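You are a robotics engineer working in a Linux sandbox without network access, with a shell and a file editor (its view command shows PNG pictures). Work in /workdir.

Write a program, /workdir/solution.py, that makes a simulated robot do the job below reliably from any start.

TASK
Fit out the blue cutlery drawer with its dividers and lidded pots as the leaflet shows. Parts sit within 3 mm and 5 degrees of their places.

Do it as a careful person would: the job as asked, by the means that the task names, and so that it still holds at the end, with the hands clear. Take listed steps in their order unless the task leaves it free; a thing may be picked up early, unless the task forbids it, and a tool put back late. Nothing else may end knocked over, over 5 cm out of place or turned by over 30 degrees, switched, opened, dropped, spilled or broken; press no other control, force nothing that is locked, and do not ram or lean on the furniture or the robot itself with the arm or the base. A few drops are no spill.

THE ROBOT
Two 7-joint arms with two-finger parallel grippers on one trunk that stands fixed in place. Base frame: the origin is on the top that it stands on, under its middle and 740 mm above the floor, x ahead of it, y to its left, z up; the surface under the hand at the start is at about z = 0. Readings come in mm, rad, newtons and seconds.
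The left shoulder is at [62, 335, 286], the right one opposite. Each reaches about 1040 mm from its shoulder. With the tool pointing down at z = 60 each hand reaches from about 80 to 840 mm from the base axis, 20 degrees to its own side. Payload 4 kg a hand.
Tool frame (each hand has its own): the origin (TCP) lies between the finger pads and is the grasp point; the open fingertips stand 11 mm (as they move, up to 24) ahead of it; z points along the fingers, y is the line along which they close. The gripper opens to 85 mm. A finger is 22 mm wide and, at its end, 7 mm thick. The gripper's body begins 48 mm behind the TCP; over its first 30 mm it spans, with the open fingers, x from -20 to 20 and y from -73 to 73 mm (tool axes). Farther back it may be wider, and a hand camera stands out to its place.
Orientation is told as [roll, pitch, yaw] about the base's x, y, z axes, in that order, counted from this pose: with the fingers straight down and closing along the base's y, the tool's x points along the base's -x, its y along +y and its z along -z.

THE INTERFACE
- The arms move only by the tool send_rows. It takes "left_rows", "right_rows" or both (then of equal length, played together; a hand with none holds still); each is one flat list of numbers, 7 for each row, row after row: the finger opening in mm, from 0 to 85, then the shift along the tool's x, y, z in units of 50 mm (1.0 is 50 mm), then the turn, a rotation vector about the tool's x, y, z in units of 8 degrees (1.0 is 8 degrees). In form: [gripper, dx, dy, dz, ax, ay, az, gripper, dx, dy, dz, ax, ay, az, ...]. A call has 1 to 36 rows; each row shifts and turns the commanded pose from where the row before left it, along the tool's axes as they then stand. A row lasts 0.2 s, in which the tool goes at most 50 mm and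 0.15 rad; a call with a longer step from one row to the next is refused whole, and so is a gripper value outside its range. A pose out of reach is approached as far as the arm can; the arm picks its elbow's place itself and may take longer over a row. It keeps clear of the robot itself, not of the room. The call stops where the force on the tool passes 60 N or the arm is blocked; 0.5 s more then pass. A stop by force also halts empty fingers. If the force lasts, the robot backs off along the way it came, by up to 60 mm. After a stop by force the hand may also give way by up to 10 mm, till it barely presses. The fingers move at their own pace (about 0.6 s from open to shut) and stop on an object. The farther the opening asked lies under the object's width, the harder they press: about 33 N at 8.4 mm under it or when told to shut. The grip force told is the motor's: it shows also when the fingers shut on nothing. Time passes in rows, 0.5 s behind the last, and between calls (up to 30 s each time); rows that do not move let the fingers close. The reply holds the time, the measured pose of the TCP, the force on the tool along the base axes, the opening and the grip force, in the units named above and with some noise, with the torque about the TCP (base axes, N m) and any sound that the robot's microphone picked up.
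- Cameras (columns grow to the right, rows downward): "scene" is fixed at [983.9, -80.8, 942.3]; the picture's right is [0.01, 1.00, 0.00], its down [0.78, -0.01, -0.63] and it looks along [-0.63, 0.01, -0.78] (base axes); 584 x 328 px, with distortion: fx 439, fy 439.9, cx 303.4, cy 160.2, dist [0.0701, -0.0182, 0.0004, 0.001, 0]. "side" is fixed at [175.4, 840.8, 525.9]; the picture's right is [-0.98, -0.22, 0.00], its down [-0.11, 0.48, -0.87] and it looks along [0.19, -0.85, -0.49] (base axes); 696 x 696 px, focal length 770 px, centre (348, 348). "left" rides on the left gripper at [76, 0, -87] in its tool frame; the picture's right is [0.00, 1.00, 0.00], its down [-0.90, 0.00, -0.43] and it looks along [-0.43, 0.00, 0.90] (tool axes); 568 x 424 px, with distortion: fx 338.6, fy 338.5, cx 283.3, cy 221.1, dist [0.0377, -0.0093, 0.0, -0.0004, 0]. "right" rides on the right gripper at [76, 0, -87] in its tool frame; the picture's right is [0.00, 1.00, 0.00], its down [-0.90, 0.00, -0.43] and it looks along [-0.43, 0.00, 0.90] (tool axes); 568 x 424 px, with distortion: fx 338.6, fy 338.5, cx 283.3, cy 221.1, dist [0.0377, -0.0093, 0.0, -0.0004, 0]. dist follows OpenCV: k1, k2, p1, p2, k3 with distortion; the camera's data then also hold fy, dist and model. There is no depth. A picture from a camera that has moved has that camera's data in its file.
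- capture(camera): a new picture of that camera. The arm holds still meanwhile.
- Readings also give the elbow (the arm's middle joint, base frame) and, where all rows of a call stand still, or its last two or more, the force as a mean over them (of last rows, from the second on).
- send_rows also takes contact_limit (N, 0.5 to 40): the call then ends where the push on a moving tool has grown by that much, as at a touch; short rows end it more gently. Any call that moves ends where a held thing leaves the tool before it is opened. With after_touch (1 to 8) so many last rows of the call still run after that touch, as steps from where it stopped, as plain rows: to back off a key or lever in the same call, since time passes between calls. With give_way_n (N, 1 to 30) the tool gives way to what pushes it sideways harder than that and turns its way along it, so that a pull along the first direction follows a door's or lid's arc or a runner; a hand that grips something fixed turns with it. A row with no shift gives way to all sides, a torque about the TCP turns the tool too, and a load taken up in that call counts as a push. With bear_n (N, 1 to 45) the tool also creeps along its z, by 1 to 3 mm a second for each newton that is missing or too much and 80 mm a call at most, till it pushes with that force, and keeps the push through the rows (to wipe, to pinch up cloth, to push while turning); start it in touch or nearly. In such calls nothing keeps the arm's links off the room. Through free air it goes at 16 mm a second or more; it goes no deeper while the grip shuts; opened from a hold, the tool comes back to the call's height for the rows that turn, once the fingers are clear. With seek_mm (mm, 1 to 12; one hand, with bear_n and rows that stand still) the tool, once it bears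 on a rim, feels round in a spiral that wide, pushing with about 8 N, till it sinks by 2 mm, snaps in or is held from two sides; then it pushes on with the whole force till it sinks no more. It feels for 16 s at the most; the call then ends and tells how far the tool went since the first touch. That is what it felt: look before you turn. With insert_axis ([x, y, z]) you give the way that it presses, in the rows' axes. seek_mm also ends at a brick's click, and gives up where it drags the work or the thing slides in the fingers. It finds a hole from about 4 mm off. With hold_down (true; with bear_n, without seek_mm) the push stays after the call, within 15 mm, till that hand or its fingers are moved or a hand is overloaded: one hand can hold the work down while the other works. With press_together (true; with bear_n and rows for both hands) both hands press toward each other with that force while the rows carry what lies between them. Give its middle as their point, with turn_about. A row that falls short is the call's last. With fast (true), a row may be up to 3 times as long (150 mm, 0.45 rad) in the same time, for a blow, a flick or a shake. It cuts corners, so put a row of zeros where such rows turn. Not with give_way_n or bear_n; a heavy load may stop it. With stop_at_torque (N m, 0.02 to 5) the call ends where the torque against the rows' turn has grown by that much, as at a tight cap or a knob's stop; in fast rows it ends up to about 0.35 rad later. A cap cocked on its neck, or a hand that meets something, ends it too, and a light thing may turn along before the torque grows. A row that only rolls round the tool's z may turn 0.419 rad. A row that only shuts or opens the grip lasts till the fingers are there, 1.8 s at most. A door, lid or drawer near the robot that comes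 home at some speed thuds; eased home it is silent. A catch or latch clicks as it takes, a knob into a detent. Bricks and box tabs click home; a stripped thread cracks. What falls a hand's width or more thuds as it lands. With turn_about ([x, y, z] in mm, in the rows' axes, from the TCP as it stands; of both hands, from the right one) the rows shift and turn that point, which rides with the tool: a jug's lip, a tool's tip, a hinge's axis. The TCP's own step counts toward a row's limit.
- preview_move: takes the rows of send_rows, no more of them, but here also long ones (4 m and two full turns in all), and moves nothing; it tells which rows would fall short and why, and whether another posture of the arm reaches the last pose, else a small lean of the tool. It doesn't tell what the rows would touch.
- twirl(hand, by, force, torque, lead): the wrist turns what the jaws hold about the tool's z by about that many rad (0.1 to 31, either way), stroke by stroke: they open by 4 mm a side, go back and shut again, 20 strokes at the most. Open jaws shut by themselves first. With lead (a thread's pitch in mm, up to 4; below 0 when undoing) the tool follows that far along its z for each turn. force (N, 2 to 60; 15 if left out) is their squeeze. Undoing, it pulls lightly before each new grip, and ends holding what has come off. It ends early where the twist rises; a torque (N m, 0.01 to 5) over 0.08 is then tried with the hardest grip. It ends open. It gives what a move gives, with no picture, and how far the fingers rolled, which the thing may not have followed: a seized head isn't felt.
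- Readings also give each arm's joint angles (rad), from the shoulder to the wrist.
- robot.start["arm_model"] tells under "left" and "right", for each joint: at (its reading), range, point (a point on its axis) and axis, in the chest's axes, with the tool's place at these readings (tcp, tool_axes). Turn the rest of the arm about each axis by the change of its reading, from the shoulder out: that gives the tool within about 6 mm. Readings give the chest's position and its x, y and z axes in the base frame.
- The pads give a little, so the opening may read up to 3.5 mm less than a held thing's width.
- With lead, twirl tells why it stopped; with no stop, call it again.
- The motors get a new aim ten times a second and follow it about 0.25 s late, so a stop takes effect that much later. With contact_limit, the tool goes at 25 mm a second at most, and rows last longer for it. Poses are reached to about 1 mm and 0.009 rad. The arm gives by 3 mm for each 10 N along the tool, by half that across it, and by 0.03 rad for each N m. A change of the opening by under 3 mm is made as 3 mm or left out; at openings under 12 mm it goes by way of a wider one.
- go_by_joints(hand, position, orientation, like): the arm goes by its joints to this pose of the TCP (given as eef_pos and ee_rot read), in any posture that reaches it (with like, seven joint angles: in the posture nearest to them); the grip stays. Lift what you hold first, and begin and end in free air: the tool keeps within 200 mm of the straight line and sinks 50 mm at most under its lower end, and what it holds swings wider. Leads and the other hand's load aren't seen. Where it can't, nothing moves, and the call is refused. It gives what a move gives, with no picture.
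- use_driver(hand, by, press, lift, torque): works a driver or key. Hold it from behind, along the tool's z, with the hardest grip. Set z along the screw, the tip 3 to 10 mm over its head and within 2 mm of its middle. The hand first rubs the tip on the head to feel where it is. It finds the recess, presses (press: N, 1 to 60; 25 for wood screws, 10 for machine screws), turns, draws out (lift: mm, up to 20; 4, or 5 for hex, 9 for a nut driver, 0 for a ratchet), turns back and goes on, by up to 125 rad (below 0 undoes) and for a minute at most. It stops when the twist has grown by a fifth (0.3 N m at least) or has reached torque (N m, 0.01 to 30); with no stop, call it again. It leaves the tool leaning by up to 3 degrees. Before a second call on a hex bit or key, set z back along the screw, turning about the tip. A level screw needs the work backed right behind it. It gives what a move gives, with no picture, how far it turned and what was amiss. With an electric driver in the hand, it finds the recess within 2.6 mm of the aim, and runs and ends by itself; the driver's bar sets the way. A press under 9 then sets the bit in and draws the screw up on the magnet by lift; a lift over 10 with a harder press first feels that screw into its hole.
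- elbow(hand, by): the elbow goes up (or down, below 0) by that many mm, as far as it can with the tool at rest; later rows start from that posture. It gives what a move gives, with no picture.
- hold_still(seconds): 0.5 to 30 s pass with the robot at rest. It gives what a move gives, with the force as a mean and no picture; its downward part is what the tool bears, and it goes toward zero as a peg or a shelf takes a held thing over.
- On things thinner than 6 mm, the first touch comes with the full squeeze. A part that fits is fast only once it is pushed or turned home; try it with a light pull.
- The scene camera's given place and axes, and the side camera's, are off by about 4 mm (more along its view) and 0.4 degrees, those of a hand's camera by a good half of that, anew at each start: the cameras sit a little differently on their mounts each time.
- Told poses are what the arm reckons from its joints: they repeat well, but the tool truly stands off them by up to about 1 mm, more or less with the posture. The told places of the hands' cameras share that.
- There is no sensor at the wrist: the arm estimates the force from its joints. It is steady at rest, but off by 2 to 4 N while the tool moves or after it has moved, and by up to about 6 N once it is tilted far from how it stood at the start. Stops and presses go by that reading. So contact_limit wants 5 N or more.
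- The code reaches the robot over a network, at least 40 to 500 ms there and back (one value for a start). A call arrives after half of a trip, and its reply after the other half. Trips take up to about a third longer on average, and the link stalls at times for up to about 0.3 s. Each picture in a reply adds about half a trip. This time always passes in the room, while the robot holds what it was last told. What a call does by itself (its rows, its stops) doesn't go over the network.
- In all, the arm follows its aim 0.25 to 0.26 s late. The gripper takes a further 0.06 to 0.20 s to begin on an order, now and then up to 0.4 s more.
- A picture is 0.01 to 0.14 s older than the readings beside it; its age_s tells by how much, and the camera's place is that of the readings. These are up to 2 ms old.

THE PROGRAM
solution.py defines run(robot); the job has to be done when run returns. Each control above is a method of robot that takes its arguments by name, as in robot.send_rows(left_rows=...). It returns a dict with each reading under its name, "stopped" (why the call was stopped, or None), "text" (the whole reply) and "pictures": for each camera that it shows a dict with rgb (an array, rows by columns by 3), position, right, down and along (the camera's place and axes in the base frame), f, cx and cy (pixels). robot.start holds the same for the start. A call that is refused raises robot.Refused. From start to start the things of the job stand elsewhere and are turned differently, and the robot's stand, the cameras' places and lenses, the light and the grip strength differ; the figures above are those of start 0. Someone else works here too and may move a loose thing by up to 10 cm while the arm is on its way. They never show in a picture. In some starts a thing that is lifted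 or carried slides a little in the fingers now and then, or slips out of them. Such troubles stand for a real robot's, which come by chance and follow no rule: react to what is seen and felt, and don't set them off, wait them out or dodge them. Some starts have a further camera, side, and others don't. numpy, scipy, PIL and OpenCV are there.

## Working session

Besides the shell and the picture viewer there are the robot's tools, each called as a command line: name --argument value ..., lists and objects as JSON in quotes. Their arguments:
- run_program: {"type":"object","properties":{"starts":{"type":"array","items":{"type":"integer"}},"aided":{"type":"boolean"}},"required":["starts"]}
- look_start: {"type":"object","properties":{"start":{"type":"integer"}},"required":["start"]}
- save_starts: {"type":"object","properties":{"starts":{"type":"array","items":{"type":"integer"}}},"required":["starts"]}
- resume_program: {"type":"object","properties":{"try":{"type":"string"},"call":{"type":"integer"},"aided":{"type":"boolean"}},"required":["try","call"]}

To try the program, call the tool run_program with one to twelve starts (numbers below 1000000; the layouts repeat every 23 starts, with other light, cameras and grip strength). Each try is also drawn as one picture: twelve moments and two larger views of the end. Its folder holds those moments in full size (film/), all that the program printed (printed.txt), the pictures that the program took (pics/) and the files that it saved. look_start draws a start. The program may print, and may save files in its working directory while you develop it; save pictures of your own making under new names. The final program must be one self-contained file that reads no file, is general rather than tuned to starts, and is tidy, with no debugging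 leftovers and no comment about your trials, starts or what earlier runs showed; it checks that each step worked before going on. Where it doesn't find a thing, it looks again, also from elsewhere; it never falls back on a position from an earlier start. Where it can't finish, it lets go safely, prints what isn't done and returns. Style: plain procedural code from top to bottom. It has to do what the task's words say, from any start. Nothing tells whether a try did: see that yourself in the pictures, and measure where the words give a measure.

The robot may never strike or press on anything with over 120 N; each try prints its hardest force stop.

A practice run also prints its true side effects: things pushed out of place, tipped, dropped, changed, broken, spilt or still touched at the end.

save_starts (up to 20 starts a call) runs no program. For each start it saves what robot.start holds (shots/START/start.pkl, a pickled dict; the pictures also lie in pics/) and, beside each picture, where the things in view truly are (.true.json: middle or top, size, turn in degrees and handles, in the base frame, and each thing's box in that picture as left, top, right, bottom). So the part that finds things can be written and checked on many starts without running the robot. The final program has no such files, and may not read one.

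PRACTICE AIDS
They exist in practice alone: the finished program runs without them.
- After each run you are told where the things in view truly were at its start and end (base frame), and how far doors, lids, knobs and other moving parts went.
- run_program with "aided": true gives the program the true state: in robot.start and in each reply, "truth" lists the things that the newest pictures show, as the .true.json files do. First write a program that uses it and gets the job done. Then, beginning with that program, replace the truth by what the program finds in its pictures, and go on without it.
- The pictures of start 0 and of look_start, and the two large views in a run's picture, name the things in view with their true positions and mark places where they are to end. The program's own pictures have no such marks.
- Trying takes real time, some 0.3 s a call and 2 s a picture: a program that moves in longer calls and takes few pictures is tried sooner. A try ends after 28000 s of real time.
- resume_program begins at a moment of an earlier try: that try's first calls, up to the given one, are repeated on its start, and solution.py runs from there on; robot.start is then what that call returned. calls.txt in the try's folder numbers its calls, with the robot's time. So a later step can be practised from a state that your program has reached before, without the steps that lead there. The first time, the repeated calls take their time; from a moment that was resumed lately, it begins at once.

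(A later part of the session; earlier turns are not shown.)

View /workdir/pics/a.png

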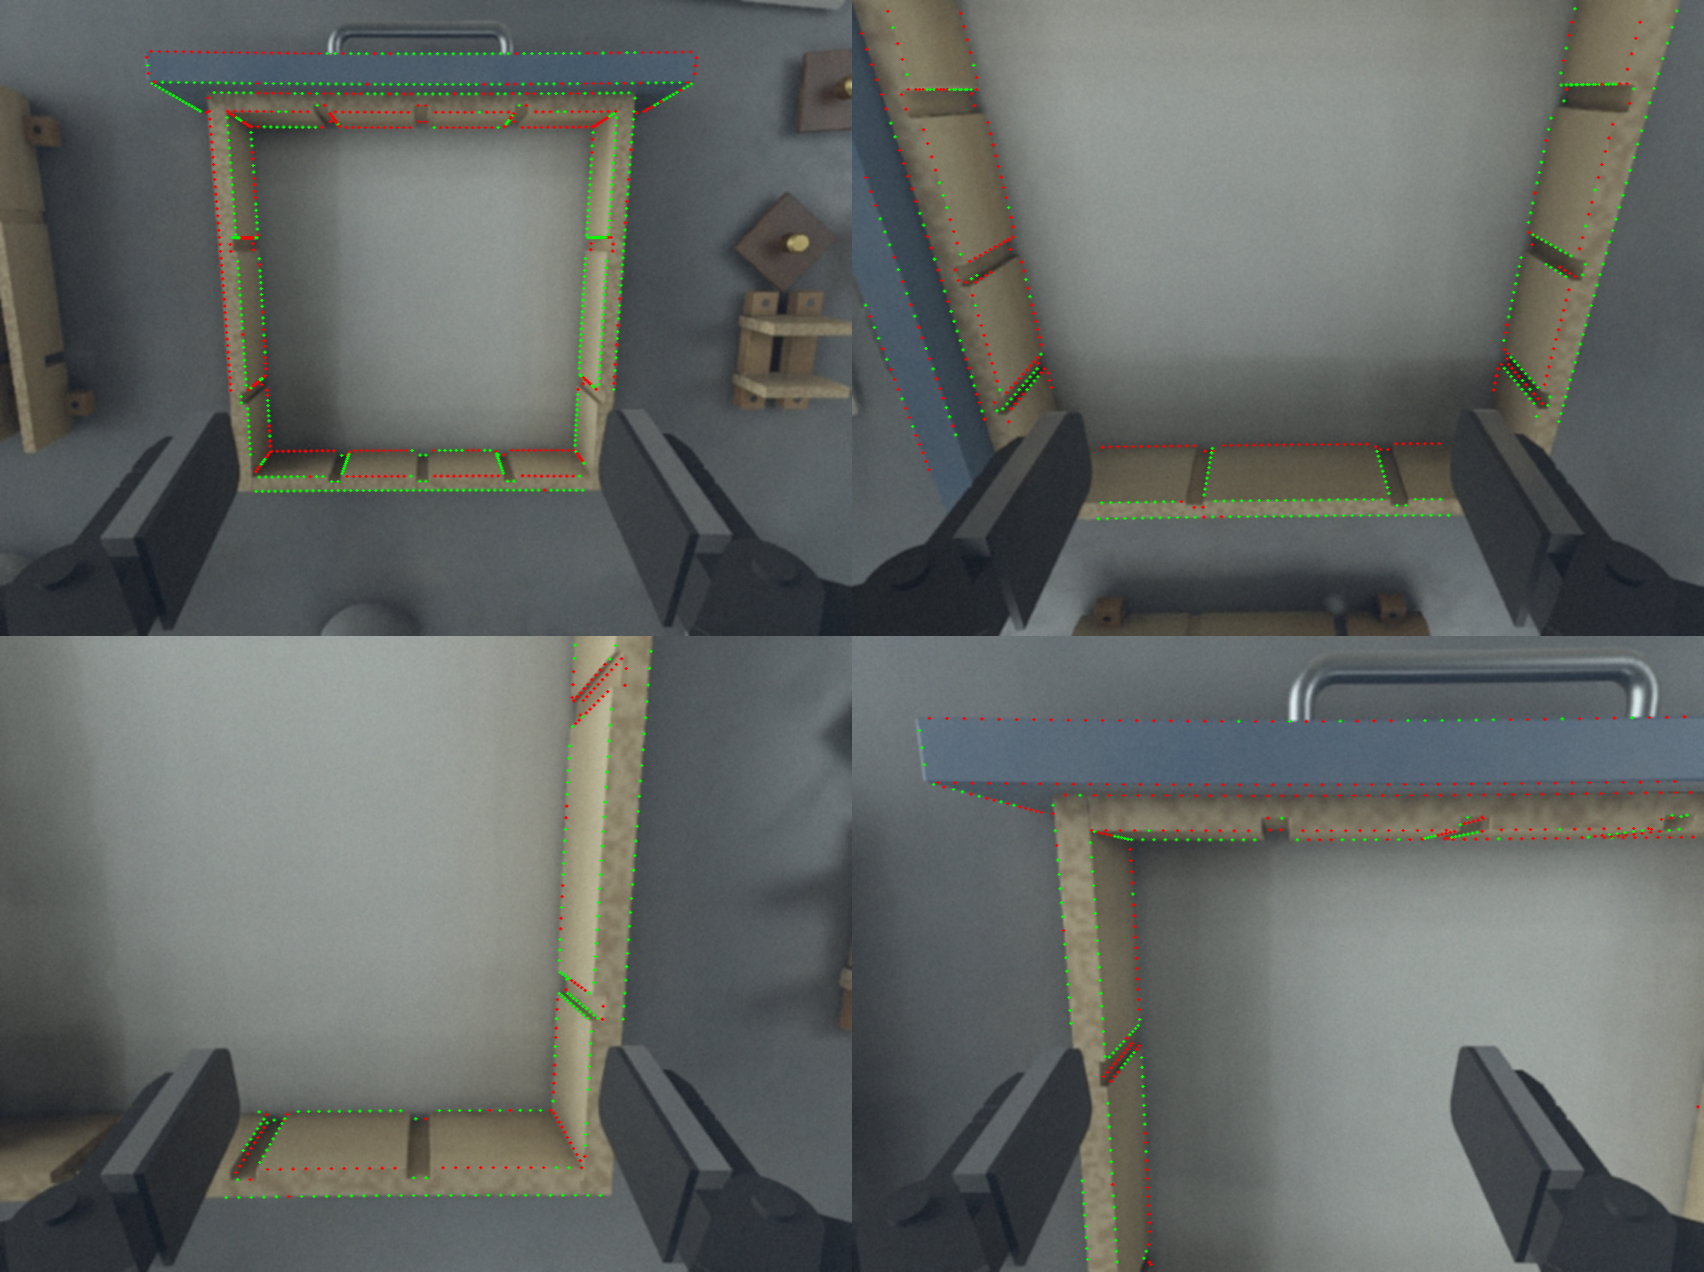

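```bash
cd /workdir; ls -la; ls runs; for f in base.py plan.py vis.py; do echo "=== $f"; cat $f; done
```

```text
total 76
drwxr-xr-x  6 agent agent 4096 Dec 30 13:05 .
drwxr-xr-x 22 root  root  4096 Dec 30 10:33 ..
-rw-r--r--  1 agent agent 4070 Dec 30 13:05 ba.py
-rw-r--r--  1 agent agent 2328 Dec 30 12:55 base.py
-rw-r--r--  1 agent agent  376 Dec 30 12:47 cam.py
-rw-r--r--  1 agent agent 2223 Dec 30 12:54 kin.py
-rw-r--r--  1 agent agent  990 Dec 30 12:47 lf.py
-rw-r--r--  1 agent agent  542 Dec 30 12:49 mon.py
-rw-r--r--  1 agent agent  914 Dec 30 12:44 ov.py
drwxr-xr-x  2 agent agent 4096 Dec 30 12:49 pics
-rw-r--r--  1 agent agent 1737 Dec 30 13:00 plan.py
-rw-r--r--  1 agent agent  807 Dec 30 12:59 rect.py
drwxr-xr-x 12 agent agent 4096 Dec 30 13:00 runs
drwxr-xr-x 25 agent agent 4096 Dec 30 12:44 shots
-rw-r--r--  1 agent agent 5324 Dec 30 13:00 solution.py
drwxr-xr-x  3 agent agent 4096 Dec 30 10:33 start0
-rw-r--r--  1 agent agent 5285 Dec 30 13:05 vis.py
003_start1
004_start1
005_start1
006_start1
007_start1
008_start1
009_start0
009_start2
009_start3
009_start5
=== base.py
import numpy as np, cv2, pickle, time
from scipy.spatial.transform import Rotation as Rot
R0 = np.diag([-1., 1., -1.])
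def rot(yaw=0., pitch=0., roll=0.):
    return Rot.from_euler('xyz', [roll, pitch, yaw]).as_matrix() @ R0
S = {}
def note(r):
    S['r'] = r
    return r
def pose(h):
    r = S['r']
    e = r[h + '_ee_rot']
    return np.array(r[h + '_eef_pos'], float), rot(e[2], e[1], e[0])
def rows_to(p, R, p1, R1, grip, step=40., turn=0.12):
    w = Rot.from_matrix(R.T @ R1).as_rotvec()
    n = int(max(1, np.ceil(np.linalg.norm(p1 - p) / step), np.ceil(np.linalg.norm(w) / turn)))
    out = []
    for i in range(n):
        Ri = R @ Rot.from_rotvec(w * i / n).as_matrix()
        out.append([grip, *(Ri.T @ (p1 - p) / n / 50), *(np.degrees(w) / n / 8)])
    return out
def move(robot, h, p1, R1, grip=85, step=40., turn=0.12, **kw):
    p, R = pose(h)
    rows = rows_to(p, R, np.array(p1, float), R1, grip, step, turn)
    for i in range(0, len(rows), 36):
        r = note(robot.send_rows(**{h + '_rows': [float(v) for row in rows[i:i + 36] for v in row]}, **kw))
    p, R = pose(h)
    print('move', h, np.round(p1, 1), 'err', np.round(p - p1, 2), np.round(Rot.from_matrix(R @ R1.T).as_rotvec(), 4), r['stopped'], r[h+'_force'], r['clock'], list(r['pictures']), r[h+'_joint angles'])
    return r
def snap(robot, h, name):
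    r = robot.capture(camera=h)
    pickle.dump(r, open(name + '.pkl', 'wb'))
    return r
C={}
CAM=np.array([76,0,-87.])
def go(robot,h,p1,R1,grip=85,step=40.,turn=0.12,still=0,tag='',**kw):
    p,R=C[h]; p1=np.array(p1,float)
    rows=rows_to(p,R,p1,R1,grip,step,turn)+[[grip,0,0,0,0,0,0]]*still
    for i in range(0,len(rows),36):
        r=note(robot.send_rows(**{h+'_rows':[float(v) for row in rows[i:i+36] for v in row]},**kw))
    C[h]=(p1,R1)
    p,R=pose(h)
    if r['stopped'] or np.linalg.norm(p-p1)>3: C[h]=(p,R); print(r['text'][:300])
    print(tag,h,np.round(p1,1),'err',np.round(p-p1,1),np.round(Rot.from_matrix(R@R1.T).as_rotvec()*1000,0),r['stopped'],r[h+'_force'],r[h+'_moment'],r[h+'_finger_gap'],r[h+'_finger_force'],r['clock'],r[h+'_joint angles'])
    return r
def D(yaw=0,pitch=0,roll=0): return rot(*np.radians([yaw,pitch,roll]))
def view(robot,h,cam,yaw,pitch,name,grip=85):
    R=D(yaw,pitch)
    go(robot,h,np.array(cam,float)-R@CAM,R,grip)
    snap(robot,h,name)
=== plan.py
def rv(w):
    a=np.linalg.norm(w)
    if a<1e-12: return np.eye(3)
    k=w/a;K=np.array([[0,-k[2],k[1]],[k[2],0,-k[0]],[-k[1],k[0],0]])
    return np.eye(3)+np.sin(a)*K+(1-np.cos(a))*K@K
def fk(m,q):
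    R=np.eye(3);t=np.array([0,0,285.8]);P=[];A=[]
    for i in range(7):
        p=np.array(m['point'][i]);a=np.array(m['axis'][i]);a=a/np.linalg.norm(a)
        P.append(R@p+t);A.append(R@a)
        Q=rv(a*(q[i]-m['at'][i])); t=t+R@(p-Q@p);R=R@Q
    return R@np.array(m['tcp'])+t,R@np.array(m['tool_axes']).T,np.array(P),np.array(A)
def posture(m,p,R,j3=0.):
    up=np.sign(m['axis'][0][2])
    w=p-310*R[:,2]-np.array(m['point'][0]); az=np.arctan2(w[1],w[0]); yaw=np.arctan2(R[1,0],R[0,0])
    q=np.array([up*az,.6,j3,1.6,0,1.,up*((yaw-az+np.pi)%(2*np.pi)-np.pi)])
    for k in range(60):
        p0,R_,P,A=fk(m,q)
        e=np.r_[(p-p0)/300,Rot.from_matrix(R@R_.T).as_rotvec()]
        if np.linalg.norm(e)<1e-4: break
        J=np.vstack([np.cross(A,p0-P).T/300,A.T]);J[:,2]=0
        dq=J.T@np.linalg.solve(J@J.T+1e-3*np.eye(6),e)
        q=q+dq*min(1,.4/np.abs(dq).max())
    return q,np.linalg.norm(e)
def jgo(robot,h,p,R,j3=0.):
    p=np.array(p,float)
    q,e=posture(robot.start['arm_model'][h],p,R,j3)
    t0=S['r']['clock']
    try:
        r=note(robot.go_by_joints(hand=h,position=[float(v) for v in p],orientation=[float(v) for v in Rot.from_matrix(R@R0).as_euler('xyz')],like=[float(v) for v in q]))
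    except robot.Refused as ex:
        print('REFUSED',h,p,ex); return
    p1,R1=pose(h);C[h]=(p,R)
    print('jgo',h,np.round(p),'dt',round(r['clock']-t0,1),'err',np.round(p1-p,1),np.round(Rot.from_matrix(R1@R.T).as_rotvec()*1000,0),r['stopped'],np.round(q,2),round(e,4),np.round(r[h+'_joint angles'],2))
    return r
=== vis.py
import numpy as np, cv2
from scipy.spatial.transform import Rotation as Rot

def spin(w):
    return cv2.Rodrigues(np.asarray(w, float))[0]
def frame(p=(0, 0, 0), R=np.eye(3)):
    T = np.eye(4); T[:3, :3] = R; T[:3, 3] = p
    return T
def nudge(x):
    return frame(x[:3], spin(x[3:6]))
def flat(x, y, yaw=0., z=0.):
    return frame((x, y, z), spin((0, 0, yaw)))
inv = np.linalg.inv
def apply(T, P):
    return np.asarray(P, float) @ T[:3, :3].T + T[:3, 3]
def pixels(lens, P):
    z = np.maximum(P[..., 2], 1.)
    x, y = np.clip(P[..., 0] / z, -1.6, 1.6), np.clip(P[..., 1] / z, -1.6, 1.6)
    k1, k2, p1, p2, k3 = lens.get('dist', np.zeros(5))
    r = x * x + y * y
    g = 1 + r * (k1 + r * (k2 + r * k3))
    return np.stack([lens['cx'] + lens['f'] * (x * g + 2 * p1 * x * y + p2 * (r + 2 * x * x)),
                     lens['cy'] + lens.get('fy', lens['f']) * (y * g + p1 * (r + 2 * y * y) + 2 * p2 * x * y)], -1)
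def told_camera(c):
    R = np.array([c['right'], c['down'], c['along']]).T
    return frame(c['position'], Rot.from_matrix(R).as_matrix())
def inside(boxes, P):
    return ((P[:, None] > boxes[:, :, 0]) & (P[:, None] < boxes[:, :, 1])).all(2).any(1)
def solid(boxes, step):
    """Points along the edges of a union of boxes."""
    boxes = np.array(boxes, float); boxes.sort(2)
    rows = []
    E = np.eye(3)
    for b in boxes:
        size = b[:, 1] - b[:, 0]
        for k in range(3):
            i, j = (k + 1) % 3, (k + 2) % 3
            n = int(np.ceil((size[k] - 4) / step))
            if n < 1: continue
            for si in (0, 1):
                for sj in (0, 1):
                    P = np.zeros((n, 3))
                    P[:, k] = b[k, 0] + 2 + (np.arange(n) + .5) * (size[k] - 4) / n
                    P[:, i], P[:, j] = b[i, si], b[j, sj]
                    a, c = E[i] * (2 * si - 1), E[j] * (2 * sj - 1)
                    na, nc, nd = (inside(boxes, P + .1 * d) for d in (a - c, c - a, a + c))
                    for p, A, C, Dg in zip(P, na, nc, nd):
                        if not (A or C or Dg):
                            rows.append([p, E[k], a, c, -c * size[j], -a * size[i]])
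                        elif A and Dg and not C:
                            rows.append([p, E[k], c, -a, -a * size[i], c * 20])
                        elif C and Dg and not A:
                            rows.append([p, E[k], a, -c, -c * size[j], a * 20])
    rows = np.array(rows)
    return dict(boxes=boxes, P=rows[:, 0], T=rows[:, 1], N=rows[:, 2:4], F=rows[:, 4:6])
def hidden(boxes, eye, P):
    d = (P - eye)[:, None]
    d = np.where(np.abs(d) < 1e-9, 1e-9, d)
    t0, t1 = (boxes[:, :, 0] - eye) / d, (boxes[:, :, 1] - eye) / d
    near, far = np.minimum(t0, t1).max(2), np.maximum(t0, t1).min(2)
    return ((near < far) & (near < 1) & (far > 0)).any(1)
def tip_ahead(gap):
    return 11 + 13 * (1 - (gap / 85) ** 2.2)
def finger_boxes(gap, pad=2.):
    t, g = tip_ahead(gap), gap / 2
    half = [[(-11, 11), (g, g + 8), (t - 38, t)], [(-11, 11), (g, g + 16), (t - 38, t - 12)],
            [(-19, 19), (g - 1, g + 22), (t - 75, t - 36)], [(-16, 16), (g + 12, 75), (-90, t - 46)]]
    b = np.array(half, float) + [-pad, pad]
    m = b.copy(); m[:, 1] = -b[:, 1, ::-1]
    return np.vstack([b, m])
def in_sight(shot, model, T, blockers):
    """T: model to camera. blockers: (boxes, their frame to camera)."""
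    eye = inv(T)[:3, 3]
    P = model['P']
    Pc = apply(T, P)
    uv = pixels(shot, Pc)
    t = pixels(shot, apply(T, P + model['T'])) - uv
    ln = np.linalg.norm(t, axis=1)
    n = t[:, ::-1] * [1, -1] / np.maximum(ln, 1e-6)[:, None]
    h, w = shot['img'].shape[:2]
    facing = np.einsum('nkj,nj->nk', model['N'], eye - P) > 0
    wide = np.einsum('nkj,nj->nk', pixels(shot, apply(T, P[:, None] + model['F'])) - uv[:, None], n)
    sliver = (facing & (np.abs(wide) < 3)).any(1)
    ok = (Pc[:, 2] > 20) & (uv > 5).all(1) & (uv < [w - 6, h - 6]).all(1) & facing.any(1) & ~(sliver & facing.all(1))
    ok &= ln * Pc[:, 2] / shot['f'] > .2
    ok[ok] = ~hidden(model['boxes'], eye, (P + .15 * model['N'].sum(1))[ok])
    for boxes, B in blockers:
        Bi = inv(B)
        ok[ok] = ~hidden(boxes, Bi[:3, 3], apply(Bi, Pc[ok]))
    side = np.sign((wide * facing).sum(1))
    outline = ~facing.all(1)
    n = n * np.where(outline, -side, 1)[:, None]
    return np.flatnonzero(ok), uv[ok], n[ok], outline[ok], sliver[ok]
def edge_offsets(img, uv, n, reach):
    s = np.arange(-reach - 2, reach + 2.01, .5)
    t = n[:, ::-1] * [1, -1]
    prof = 0
    for a in (-2, -1, 0, 1, 2):
        q = (uv[:, None] + s[None, :, None] * n[:, None] + a * t[:, None]).astype(np.float32)
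        prof = prof + cv2.remap(img, q[..., 0], q[..., 1], cv2.INTER_LINEAR, borderMode=cv2.BORDER_REPLICATE) / 5
    g = prof[:, 4:] + prof[:, 3:-1] - prof[:, 1:-3] - prof[:, :-4]
    s = s[2:-2]
    mag = np.linalg.norm(g, axis=2) / 3
    peak = (mag[:, 1:-1] >= mag[:, :-2]) & (mag[:, 1:-1] > mag[:, 2:])
    score = peak * mag[:, 1:-1] * np.exp(-.5 * (s[1:-1] / (.7 * reach)) ** 2)
    k = score.argmax(1) + 1
    i = np.arange(len(uv))
    a, b, c = mag[i, k - 1], mag[i, k], mag[i, k + 1]
    off = s[k] + .25 * (a - c) / np.minimum(a - 2 * b + c, -1e-6)
    found = score.max(1) > 0
    return np.where(found, off, 0), b * found, g[i, k] / 3
```

```bash
cd /workdir; for f in ba.py mon.py cam.py rect.py solution.py; do echo "=== $f"; cat $f; done
```

```text
=== ba.py
import sys,pickle
from vis import *
np.set_printoptions(precision=2,suppress=True,linewidth=200)
NOM=frame([76,0,-87],Rot.from_matrix(np.array([[0,1,0],[-.9032,0,-.4294],[-.4294,0,.9032]]).T).as_matrix())
def getshot(run,n,gamma=1.0,gap=85):
    c=list(pickle.load(open(f'{run}/{n}.pkl','rb'))['pictures'].values())[0]
    s=dict(c);s['told']=told_camera(c);im=c['rgb'].astype(np.float32)
    s['img']=(128*(im/128)**gamma/gamma).astype(np.float32);s['gap']=gap
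    return s
def drawer(LX=134.5,LY=133.5,W=12,H=56,FL=6,GW=10,GD=4,XC=-70,XS=42,PY=69,GD2=2.5):
    B=[[(-LX-W,LX+W),(-LY-W,LY+W),(0,FL)],[(LX+W,LX+W+18),(-174,174),(0,80)]]
    for s in (-1,1):
        B.append([(s*(LX+GD),s*(LX+W)),(-LY-W,LY+W),(FL,H)])
        B.append([(-LX-GD,LX+GD),(s*(LY+GD),s*(LY+W)),(FL,H)])
        ys=[-LY-GD,-PY-GW/2,-PY+GW/2,-GW/2,GW/2,PY-GW/2,PY+GW/2,LY+GD]
        for a,b in zip(ys[::2],ys[1::2]): B.append([(s*LX,s*(LX+GD)),(a,b),(FL,H)])
        xs=[-LX,XC-GW/2,XC+GW/2,XS-GW/2,XS+GW/2,LX]
        for a,b in zip(xs[::2],xs[1::2]): B.append([(a,b),(s*LY,s*(LY+GD)),(FL,H)])
    return B
def draw(shot,uv,n,off,w,sc=2):
    im=cv2.resize(shot['rgb'][:,:,::-1].copy(),None,fx=sc,fy=sc,interpolation=cv2.INTER_CUBIC)
    for p,k in zip(uv,w):
        cv2.circle(im,tuple(np.round(((p+.5)*sc-.5)*16).astype(int)),16,(0,255,0) if k>.3 else (0,0,255),-1,cv2.LINE_AA,4)
    return im
def solve(shots,model,x0,planes=False,show=None,focal=False,verbose=True):
    ids={};pid=np.zeros((len(model['P']),3),int)-1
    for i,(p,t) in enumerate(zip(model['P'],model['T'])):
        for k in range(3):
            if t[k]==0: pid[i,k]=ids.setdefault((k,round(p[k],2)),len(ids))
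    npl=len(ids) if planes else 0
    x=np.r_[np.zeros(6),np.zeros(6),0,np.zeros(npl)]
    sig=np.r_[5,5,6,.01,.01,.01,20,20,.5,.001,.001,.05,.02 if focal else 1e-6,np.ones(npl)*.5]
    def Tof(x,s): return inv(s['told']@nudge(x[:6]))@x0@nudge(x[6:12])
    def uvof(x,s,idx):
        P=model['P'][idx]
        if planes: P=P+np.r_[x[13:],0][pid[idx]]
        Pc=apply(Tof(x,s),P);Pc[:,2]/=1+x[12]
        return pixels(s,Pc)
    for reach in [12,8,5,3,2,2]:
        M=[]
        for s in shots:
            idx,uv,n,outline,sl=in_sight(s,model,Tof(x,s),[(finger_boxes(s['gap']),inv(NOM@nudge(x[:6])))])
            if reach>4: idx,n,outline,sl=idx[outline],n[outline],outline[outline],sl[outline]
            uv=uvof(x,s,idx)
            off,st,g=edge_offsets(s['img'],uv,n,reach)
            M.append((s,idx,uv+off[:,None]*n,n,np.clip(st/10,0,1)**2*np.where(sl,.2,1),outline))
        def res(x): return np.concatenate([((uvof(x,s,idx)-tg)*n).sum(1) for s,idx,tg,n,w,o in M])
        w0=np.concatenate([m[4] for m in M])
        r=res(x);J=np.array([(res(x+np.eye(len(x))[k]*sig[k]*1e-3)-r)/1e-3 for k in range(len(x))]).T
        d=np.zeros(len(x))
        for it in range(6):
            w=w0/(1+((r+J@d)/(reach/5))**2)**2
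            A=(J.T*w)@J/.25+np.eye(len(x));d=-np.linalg.solve(A,(J.T*w)@r/.25+x/sig)
        x=x+d*sig;r=res(x)
    if verbose: print('mount',x[:3],x[3:6]*1000,'obj',x[6:9],x[9:12]*1000,'f',round(x[12],4),'rms',round(np.sqrt((w*r*r).sum()/w.sum()),3),'inl',round(w.sum()/w0.sum(),2),len(r))
    if show:
        ims=[];k=0
        for s,idx,tg,n,_,o in M:
            ims.append(draw(s,uvof(x,s,idx),n,None,w[k:k+len(idx)],1.5));k+=len(idx)
        cv2.imwrite('pics/a.png',np.vstack([np.hstack([ims[i] for i in row]) for row in show]))
    sd=np.sqrt(np.diag(np.linalg.inv(A)))*sig
    return x,{k:(x[13+v],sd[13+v]) for k,v in ids.items()} if planes else None
if __name__=='__main__':
    model=solid(drawer(),5)
    allp=[]
    for st,c in [(0,(340,-50)),(2,(340,-50)),(3,(290,0)),(5,(340,-50))]:
        for h in ['left','right']:
            shots=[getshot(f'runs/009_start{st}',f'{h}{k}') for k in range(13)]
            x,pl=solve(shots,model,flat(*c),True,[[12,6],[8,10]] if st==0 and h=='left' else None)
            allp.append(pl)
    for k in sorted(allp[0]):
        v=np.array([p[k] for p in allp]); print(k,v[:,0],round(v[:,0].mean()+k[1],2),round(v[:,1].mean(),2))
=== mon.py
import pickle,cv2,numpy as np,sys
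def load(run,n):
    return list(pickle.load(open(f'{run}/{n}.pkl','rb'))['pictures'].values())[0]
if __name__=='__main__':
    run,out=sys.argv[1:3]; names=sys.argv[3:]
    ims=[cv2.resize(load(run,n)['rgb'][:,:,::-1].copy(),None,fx=1.5,fy=1.5,interpolation=cv2.INTER_CUBIC) for n in names]
    for im,n in zip(ims,names): cv2.putText(im,n,(5,20),0,.7,(0,255,255),2)
    if len(ims)%2: ims.append(ims[0]*0)
    cv2.imwrite('pics/'+out+'.png',np.vstack([np.hstack(ims[i:i+2]) for i in range(0,len(ims),2)]))
=== cam.py
import numpy as np, cv2
def project(c, P):
    P=np.asarray(P,float); d=P-c['position']
    z=d@c['along']; x=d@c['right']/z; y=d@c['down']/z
    if 'dist' in c:
        k1,k2,p1,p2,k3=c['dist']; r2=x*x+y*y; g=1+k1*r2+k2*r2*r2+k3*r2**3
        x,y=x*g+2*p1*x*y+p2*(r2+2*x*x), y*g+p1*(r2+2*y*y)+2*p2*x*y
    return np.stack([c['cx']+c['f']*x, c['cy']+c.get('fy',c['f'])*y],-1)
=== rect.py
from mon import *; from cam import *
def rect(c,z,x0,x1,y0,y1,s=.5):
    X,Y=np.meshgrid(np.arange(x0,x1,s),np.arange(y0,y1,s),indexing='ij')
    q=project(c,np.dstack([X,Y,X*0+z])).astype(np.float32)
    im=cv2.remap(c['rgb'][:,:,::-1].copy(),q[...,0],q[...,1],cv2.INTER_CUBIC)
    for x in range(int(np.ceil(x0/50)*50),int(x1),50): cv2.line(im,(0,int((x-x0)/s)),(im.shape[1],int((x-x0)/s)),(0,255,0),1);cv2.putText(im,str(x),(0,int((x-x0)/s)),0,.4,(0,255,255))
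    for y in range(int(np.ceil(y0/50)*50),int(y1),50): cv2.line(im,(int((y-y0)/s),0),(int((y-y0)/s),im.shape[0]),(0,255,0),1);cv2.putText(im,str(y),(int((y-y0)/s),12),0,.4,(0,255,255))
    return im
if __name__=='__main__':
    cv2.imwrite('pics/a.png',np.hstack([rect(load('runs/005_start1',n),55,170,540,-240,140,.45) for n in ['d0','d2']]))
=== solution.py
import numpy as np, cv2, pickle, time
from scipy.spatial.transform import Rotation as Rot
R0 = np.diag([-1., 1., -1.])
def rot(yaw=0., pitch=0., roll=0.):
    return Rot.from_euler('xyz', [roll, pitch, yaw]).as_matrix() @ R0
S = {}
def note(r):
    S['r'] = r
    return r
def pose(h):
    r = S['r']
    e = r[h + '_ee_rot']
    return np.array(r[h + '_eef_pos'], float), rot(e[2], e[1], e[0])
def rows_to(p, R, p1, R1, grip, step=40., turn=0.12):
    w = Rot.from_matrix(R.T @ R1).as_rotvec()
    n = int(max(1, np.ceil(np.linalg.norm(p1 - p) / step), np.ceil(np.linalg.norm(w) / turn)))
    out = []
    for i in range(n):
        Ri = R @ Rot.from_rotvec(w * i / n).as_matrix()
        out.append([grip, *(Ri.T @ (p1 - p) / n / 50), *(np.degrees(w) / n / 8)])
    return out
def move(robot, h, p1, R1, grip=85, step=40., turn=0.12, **kw):
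    p, R = pose(h)
    rows = rows_to(p, R, np.array(p1, float), R1, grip, step, turn)
    for i in range(0, len(rows), 36):
        r = note(robot.send_rows(**{h + '_rows': [float(v) for row in rows[i:i + 36] for v in row]}, **kw))
    p, R = pose(h)
    print('move', h, np.round(p1, 1), 'err', np.round(p - p1, 2), np.round(Rot.from_matrix(R @ R1.T).as_rotvec(), 4), r['stopped'], r[h+'_force'], r['clock'], list(r['pictures']), r[h+'_joint angles'])
    return r
def snap(robot, h, name):
    r = robot.capture(camera=h)
    pickle.dump(r, open(name + '.pkl', 'wb'))
    return r
C={}
CAM=np.array([76,0,-87.])
def go(robot,h,p1,R1,grip=85,step=40.,turn=0.12,still=0,tag='',**kw):
    p,R=C[h]; p1=np.array(p1,float)
    rows=rows_to(p,R,p1,R1,grip,step,turn)+[[grip,0,0,0,0,0,0]]*still
    for i in range(0,len(rows),36):
        r=note(robot.send_rows(**{h+'_rows':[float(v) for row in rows[i:i+36] for v in row]},**kw))
    C[h]=(p1,R1)
    p,R=pose(h)
    if r['stopped'] or np.linalg.norm(p-p1)>3: C[h]=(p,R); print(r['text'][:300])
    print(tag,h,np.round(p1,1),'err',np.round(p-p1,1),np.round(Rot.from_matrix(R@R1.T).as_rotvec()*1000,0),r['stopped'],r[h+'_force'],r[h+'_moment'],r[h+'_finger_gap'],r[h+'_finger_force'],r['clock'],r[h+'_joint angles'])
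    return r
def D(yaw=0,pitch=0,roll=0): return rot(*np.radians([yaw,pitch,roll]))
def view(robot,h,cam,yaw,pitch,name,grip=85):
    R=D(yaw,pitch)
    go(robot,h,np.array(cam,float)-R@CAM,R,grip)
    snap(robot,h,name)
def rv(w):
    a=np.linalg.norm(w)
    if a<1e-12: return np.eye(3)
    k=w/a;K=np.array([[0,-k[2],k[1]],[k[2],0,-k[0]],[-k[1],k[0],0]])
    return np.eye(3)+np.sin(a)*K+(1-np.cos(a))*K@K
def fk(m,q):
    R=np.eye(3);t=np.array([0,0,285.8]);P=[];A=[]
    for i in range(7):
        p=np.array(m['point'][i]);a=np.array(m['axis'][i]);a=a/np.linalg.norm(a)
        P.append(R@p+t);A.append(R@a)
        Q=rv(a*(q[i]-m['at'][i])); t=t+R@(p-Q@p);R=R@Q
    return R@np.array(m['tcp'])+t,R@np.array(m['tool_axes']).T,np.array(P),np.array(A)
def posture(m,p,R,j3=0.):
    up=np.sign(m['axis'][0][2])
    w=p-310*R[:,2]-np.array(m['point'][0]); az=np.arctan2(w[1],w[0]); yaw=np.arctan2(R[1,0],R[0,0])
    q=np.array([up*az,.6,j3,1.6,0,1.,up*((yaw-az+np.pi)%(2*np.pi)-np.pi)])
    for k in range(60):
        p0,R_,P,A=fk(m,q)
        e=np.r_[(p-p0)/300,Rot.from_matrix(R@R_.T).as_rotvec()]
        if np.linalg.norm(e)<1e-4: break
        J=np.vstack([np.cross(A,p0-P).T/300,A.T]);J[:,2]=0
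        dq=J.T@np.linalg.solve(J@J.T+1e-3*np.eye(6),e)
        q=q+dq*min(1,.4/np.abs(dq).max())
    return q,np.linalg.norm(e)
def jgo(robot,h,p,R,j3=0.):
    p=np.array(p,float)
    q,e=posture(robot.start['arm_model'][h],p,R,j3)
    t0=S['r']['clock']
    try:
        r=note(robot.go_by_joints(hand=h,position=[float(v) for v in p],orientation=[float(v) for v in Rot.from_matrix(R@R0).as_euler('xyz')],like=[float(v) for v in q]))
    except robot.Refused as ex:
        print('REFUSED',h,p,ex); return
    p1,R1=pose(h);C[h]=(p,R)
    print('jgo',h,np.round(p),'dt',round(r['clock']-t0,1),'err',np.round(p1-p,1),np.round(Rot.from_matrix(R1@R.T).as_rotvec()*1000,0),r['stopped'],np.round(q,2),round(e,4),np.round(r[h+'_joint angles'],2))
    return r
def run(robot):
    note(robot.start)
    for h in ['left','right']: C[h]=pose(h)
    t=[t for t in robot.start['truth'] if t['name']=='cutlery drawer'][0]
    c=np.array([t['centre'][0]-26,t['centre'][1],0.]); print(c)
    r=jgo(robot,'right',[380,-450,330],D(180)); print(r['text'])
    for h,yaws in [('left',[180,90,0,270]),('right',[180,270,360,90])]:
        k=0
        for z,ys in [(330,yaws),(190,yaws[::-1])]:
            for yaw in ys:
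                jgo(robot,h,c+[0,0,z],D(yaw)); snap(robot,h,f'{h}{k}');k+=1
        for dx,dy,yaw in [(-70,-70,180),(70,-70,yaws[1]),(70,70,180),(-70,70,yaws[1])]:
            jgo(robot,h,c+[dx,dy,140],D(yaw,15)); snap(robot,h,f'{h}{k}');k+=1
        jgo(robot,h,c+[0,0,330],D(180,15)); snap(robot,h,f'{h}{k}');k+=1
        if h=='left':
            for yaw,z,pitch in [(180,330,10),(180,200,0),(90,200,0),(180,140,0)]:
                jgo(robot,h,c+[20,378,z],D(yaw,pitch)); snap(robot,h,f'{h}{k}');k+=1
            jgo(robot,h,[380,400,330],D(180))
        else:
            for p,yaw,pitch in [([400,-450,380],180,15),([380,-300,380],180,0),([320,-520,380],180,0),([400,-450,200],180,0),([330,-480,200],270,0),([420,-300,200],180,0)]:
                jgo(robot,h,p,D(yaw,pitch)); snap(robot,h,f'{h}{k}');k+=1
```

```bash
cd /workdir; python3 mon.py runs/009_start5 a left12 left13 right13 right14 right15 right16; cat shots/5/pics/*scene*.true.json | head -c 2500; ls shots/5/pics; ls runs/009_start5 | head -80 | tr '\n' ' '
```

```text
{"time_s": 0.0, "things": [{"name": "cross divider", "centre": [360.0, 395.0, 23.0], "size": [274.0, 9.0, 45.0], "yaw": 0.0, "tilt": 0, "foot_top_z": [0.0, 45.0], "box": [219, 69, 280, 98]}, {"name": "long divider", "centre": [360.0, 350.0, 23.0], "size": [276.0, 9.0, 45.0], "yaw": -180.0, "tilt": 0, "foot_top_z": [0.0, 45.0], "box": [223, 75, 285, 105]}, {"name": "long divider", "centre": [360.0, 305.0, 23.0], "size": [276.0, 9.0, 45.0], "yaw": -180.0, "tilt": 0, "foot_top_z": [0.0, 45.0], "box": [226, 84, 282, 113]}, {"name": "long divider", "centre": [360.0, 260.0, 23.0], "size": [276.0, 9.0, 45.0], "yaw": -180.0, "tilt": 0, "foot_top_z": [0.0, 45.0], "box": [230, 95, 276, 120]}, {"name": "short divider", "centre": [270.0, -350.0, 23.0], "size":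 [64.0, 9.0, 45.0], "yaw": -90.0, "tilt": 0, "foot_top_z": [0.0, 45.0], "box": [304, 226, 315, 248]}, {"name": "beech pot", "centre": [136.0, -432.0, 32.0], "size": [57.0, 57.0, 64.0], "yaw": 11.0, "tilt": 0, "foot_top_z": [0.0, 64.0], "box": [270, 259, 296, 291]}, {"name": "walnut lid", "centre": [481.0, -472.0, 13.0], "size": [57.0, 57.0, 26.0], "yaw": 25.0, "tilt": 0, "foot_top_z": [0.0, 26.0], "box": [371, 232, 395, 255]}, {"name": "short divider", "centre": [320.0, -350.0, 23.0], "size": [64.0, 9.0, 45.0], "yaw": -90.0, "tilt": 0, "foot_top_z": [0.0, 45.0], "box": [317, 219, 329, 242]}, {"name": "beech pot", "centre": [493.0, -606.0, 32.0], "size": [57.0, 57.0, 64.0], "yaw": 34.0, "tilt": 0, "foot_top_z": [0.0, 64.0], "box": [398, 260, 426, 292]}, {"name": "walnut lid", "centre": [169.0, -313.0, 13.0], "size": [57.0, 57.0, 26.0], "yaw": -15.0, "tilt": 0, "foot_top_z": [0.0, 26.0], "box": [267, 233, 287, 252]}, {"name": "cutlery drawer", "centre": [366.0, -50.0, 40.0], "size": [348.0, 345.0, 80.0], "yaw": 90.0, "tilt": 0, "foot_top_z": [0.0, 80.0], "handles": [[530.0, -50.0, 45.0]], "box": [239, 117, 354, 210]}, {"name": "leaflet", "centre": [688.0, -126.0, 133.0], "size": [420.0, 193.0, 265.0], "yaw": -86.0, "tilt": 0, "foot_top_z": [0.0, 265.0], "box": [330, 57, 432, 196]}]}000_left.json
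000_left.png
000_left.true.json
000_right.json
000_right.png
000_right.true.json
000_scene.json
000_scene.png
000_scene.true.json
000_side.json
000_side.png
000_side.true.json
calls.txt film film.png left0.pkl left1.pkl left10.pkl left11.pkl left12.pkl left13.pkl left14.pkl left15.pkl left16.pkl left2.pkl left3.pkl left4.pkl left5.pkl left6.pkl left7.pkl left8.pkl left9.pkl pics printed.txt right0.pkl right1.pkl right10.pkl right11.pkl right12.pkl right13.pkl right14.pkl right15.pkl right16.pkl right17.pkl right18.pkl right2.pkl right3.pkl right4.pkl right5.pkl right6.pkl right7.pkl right8.pkl right9.pkl solution.py 
```

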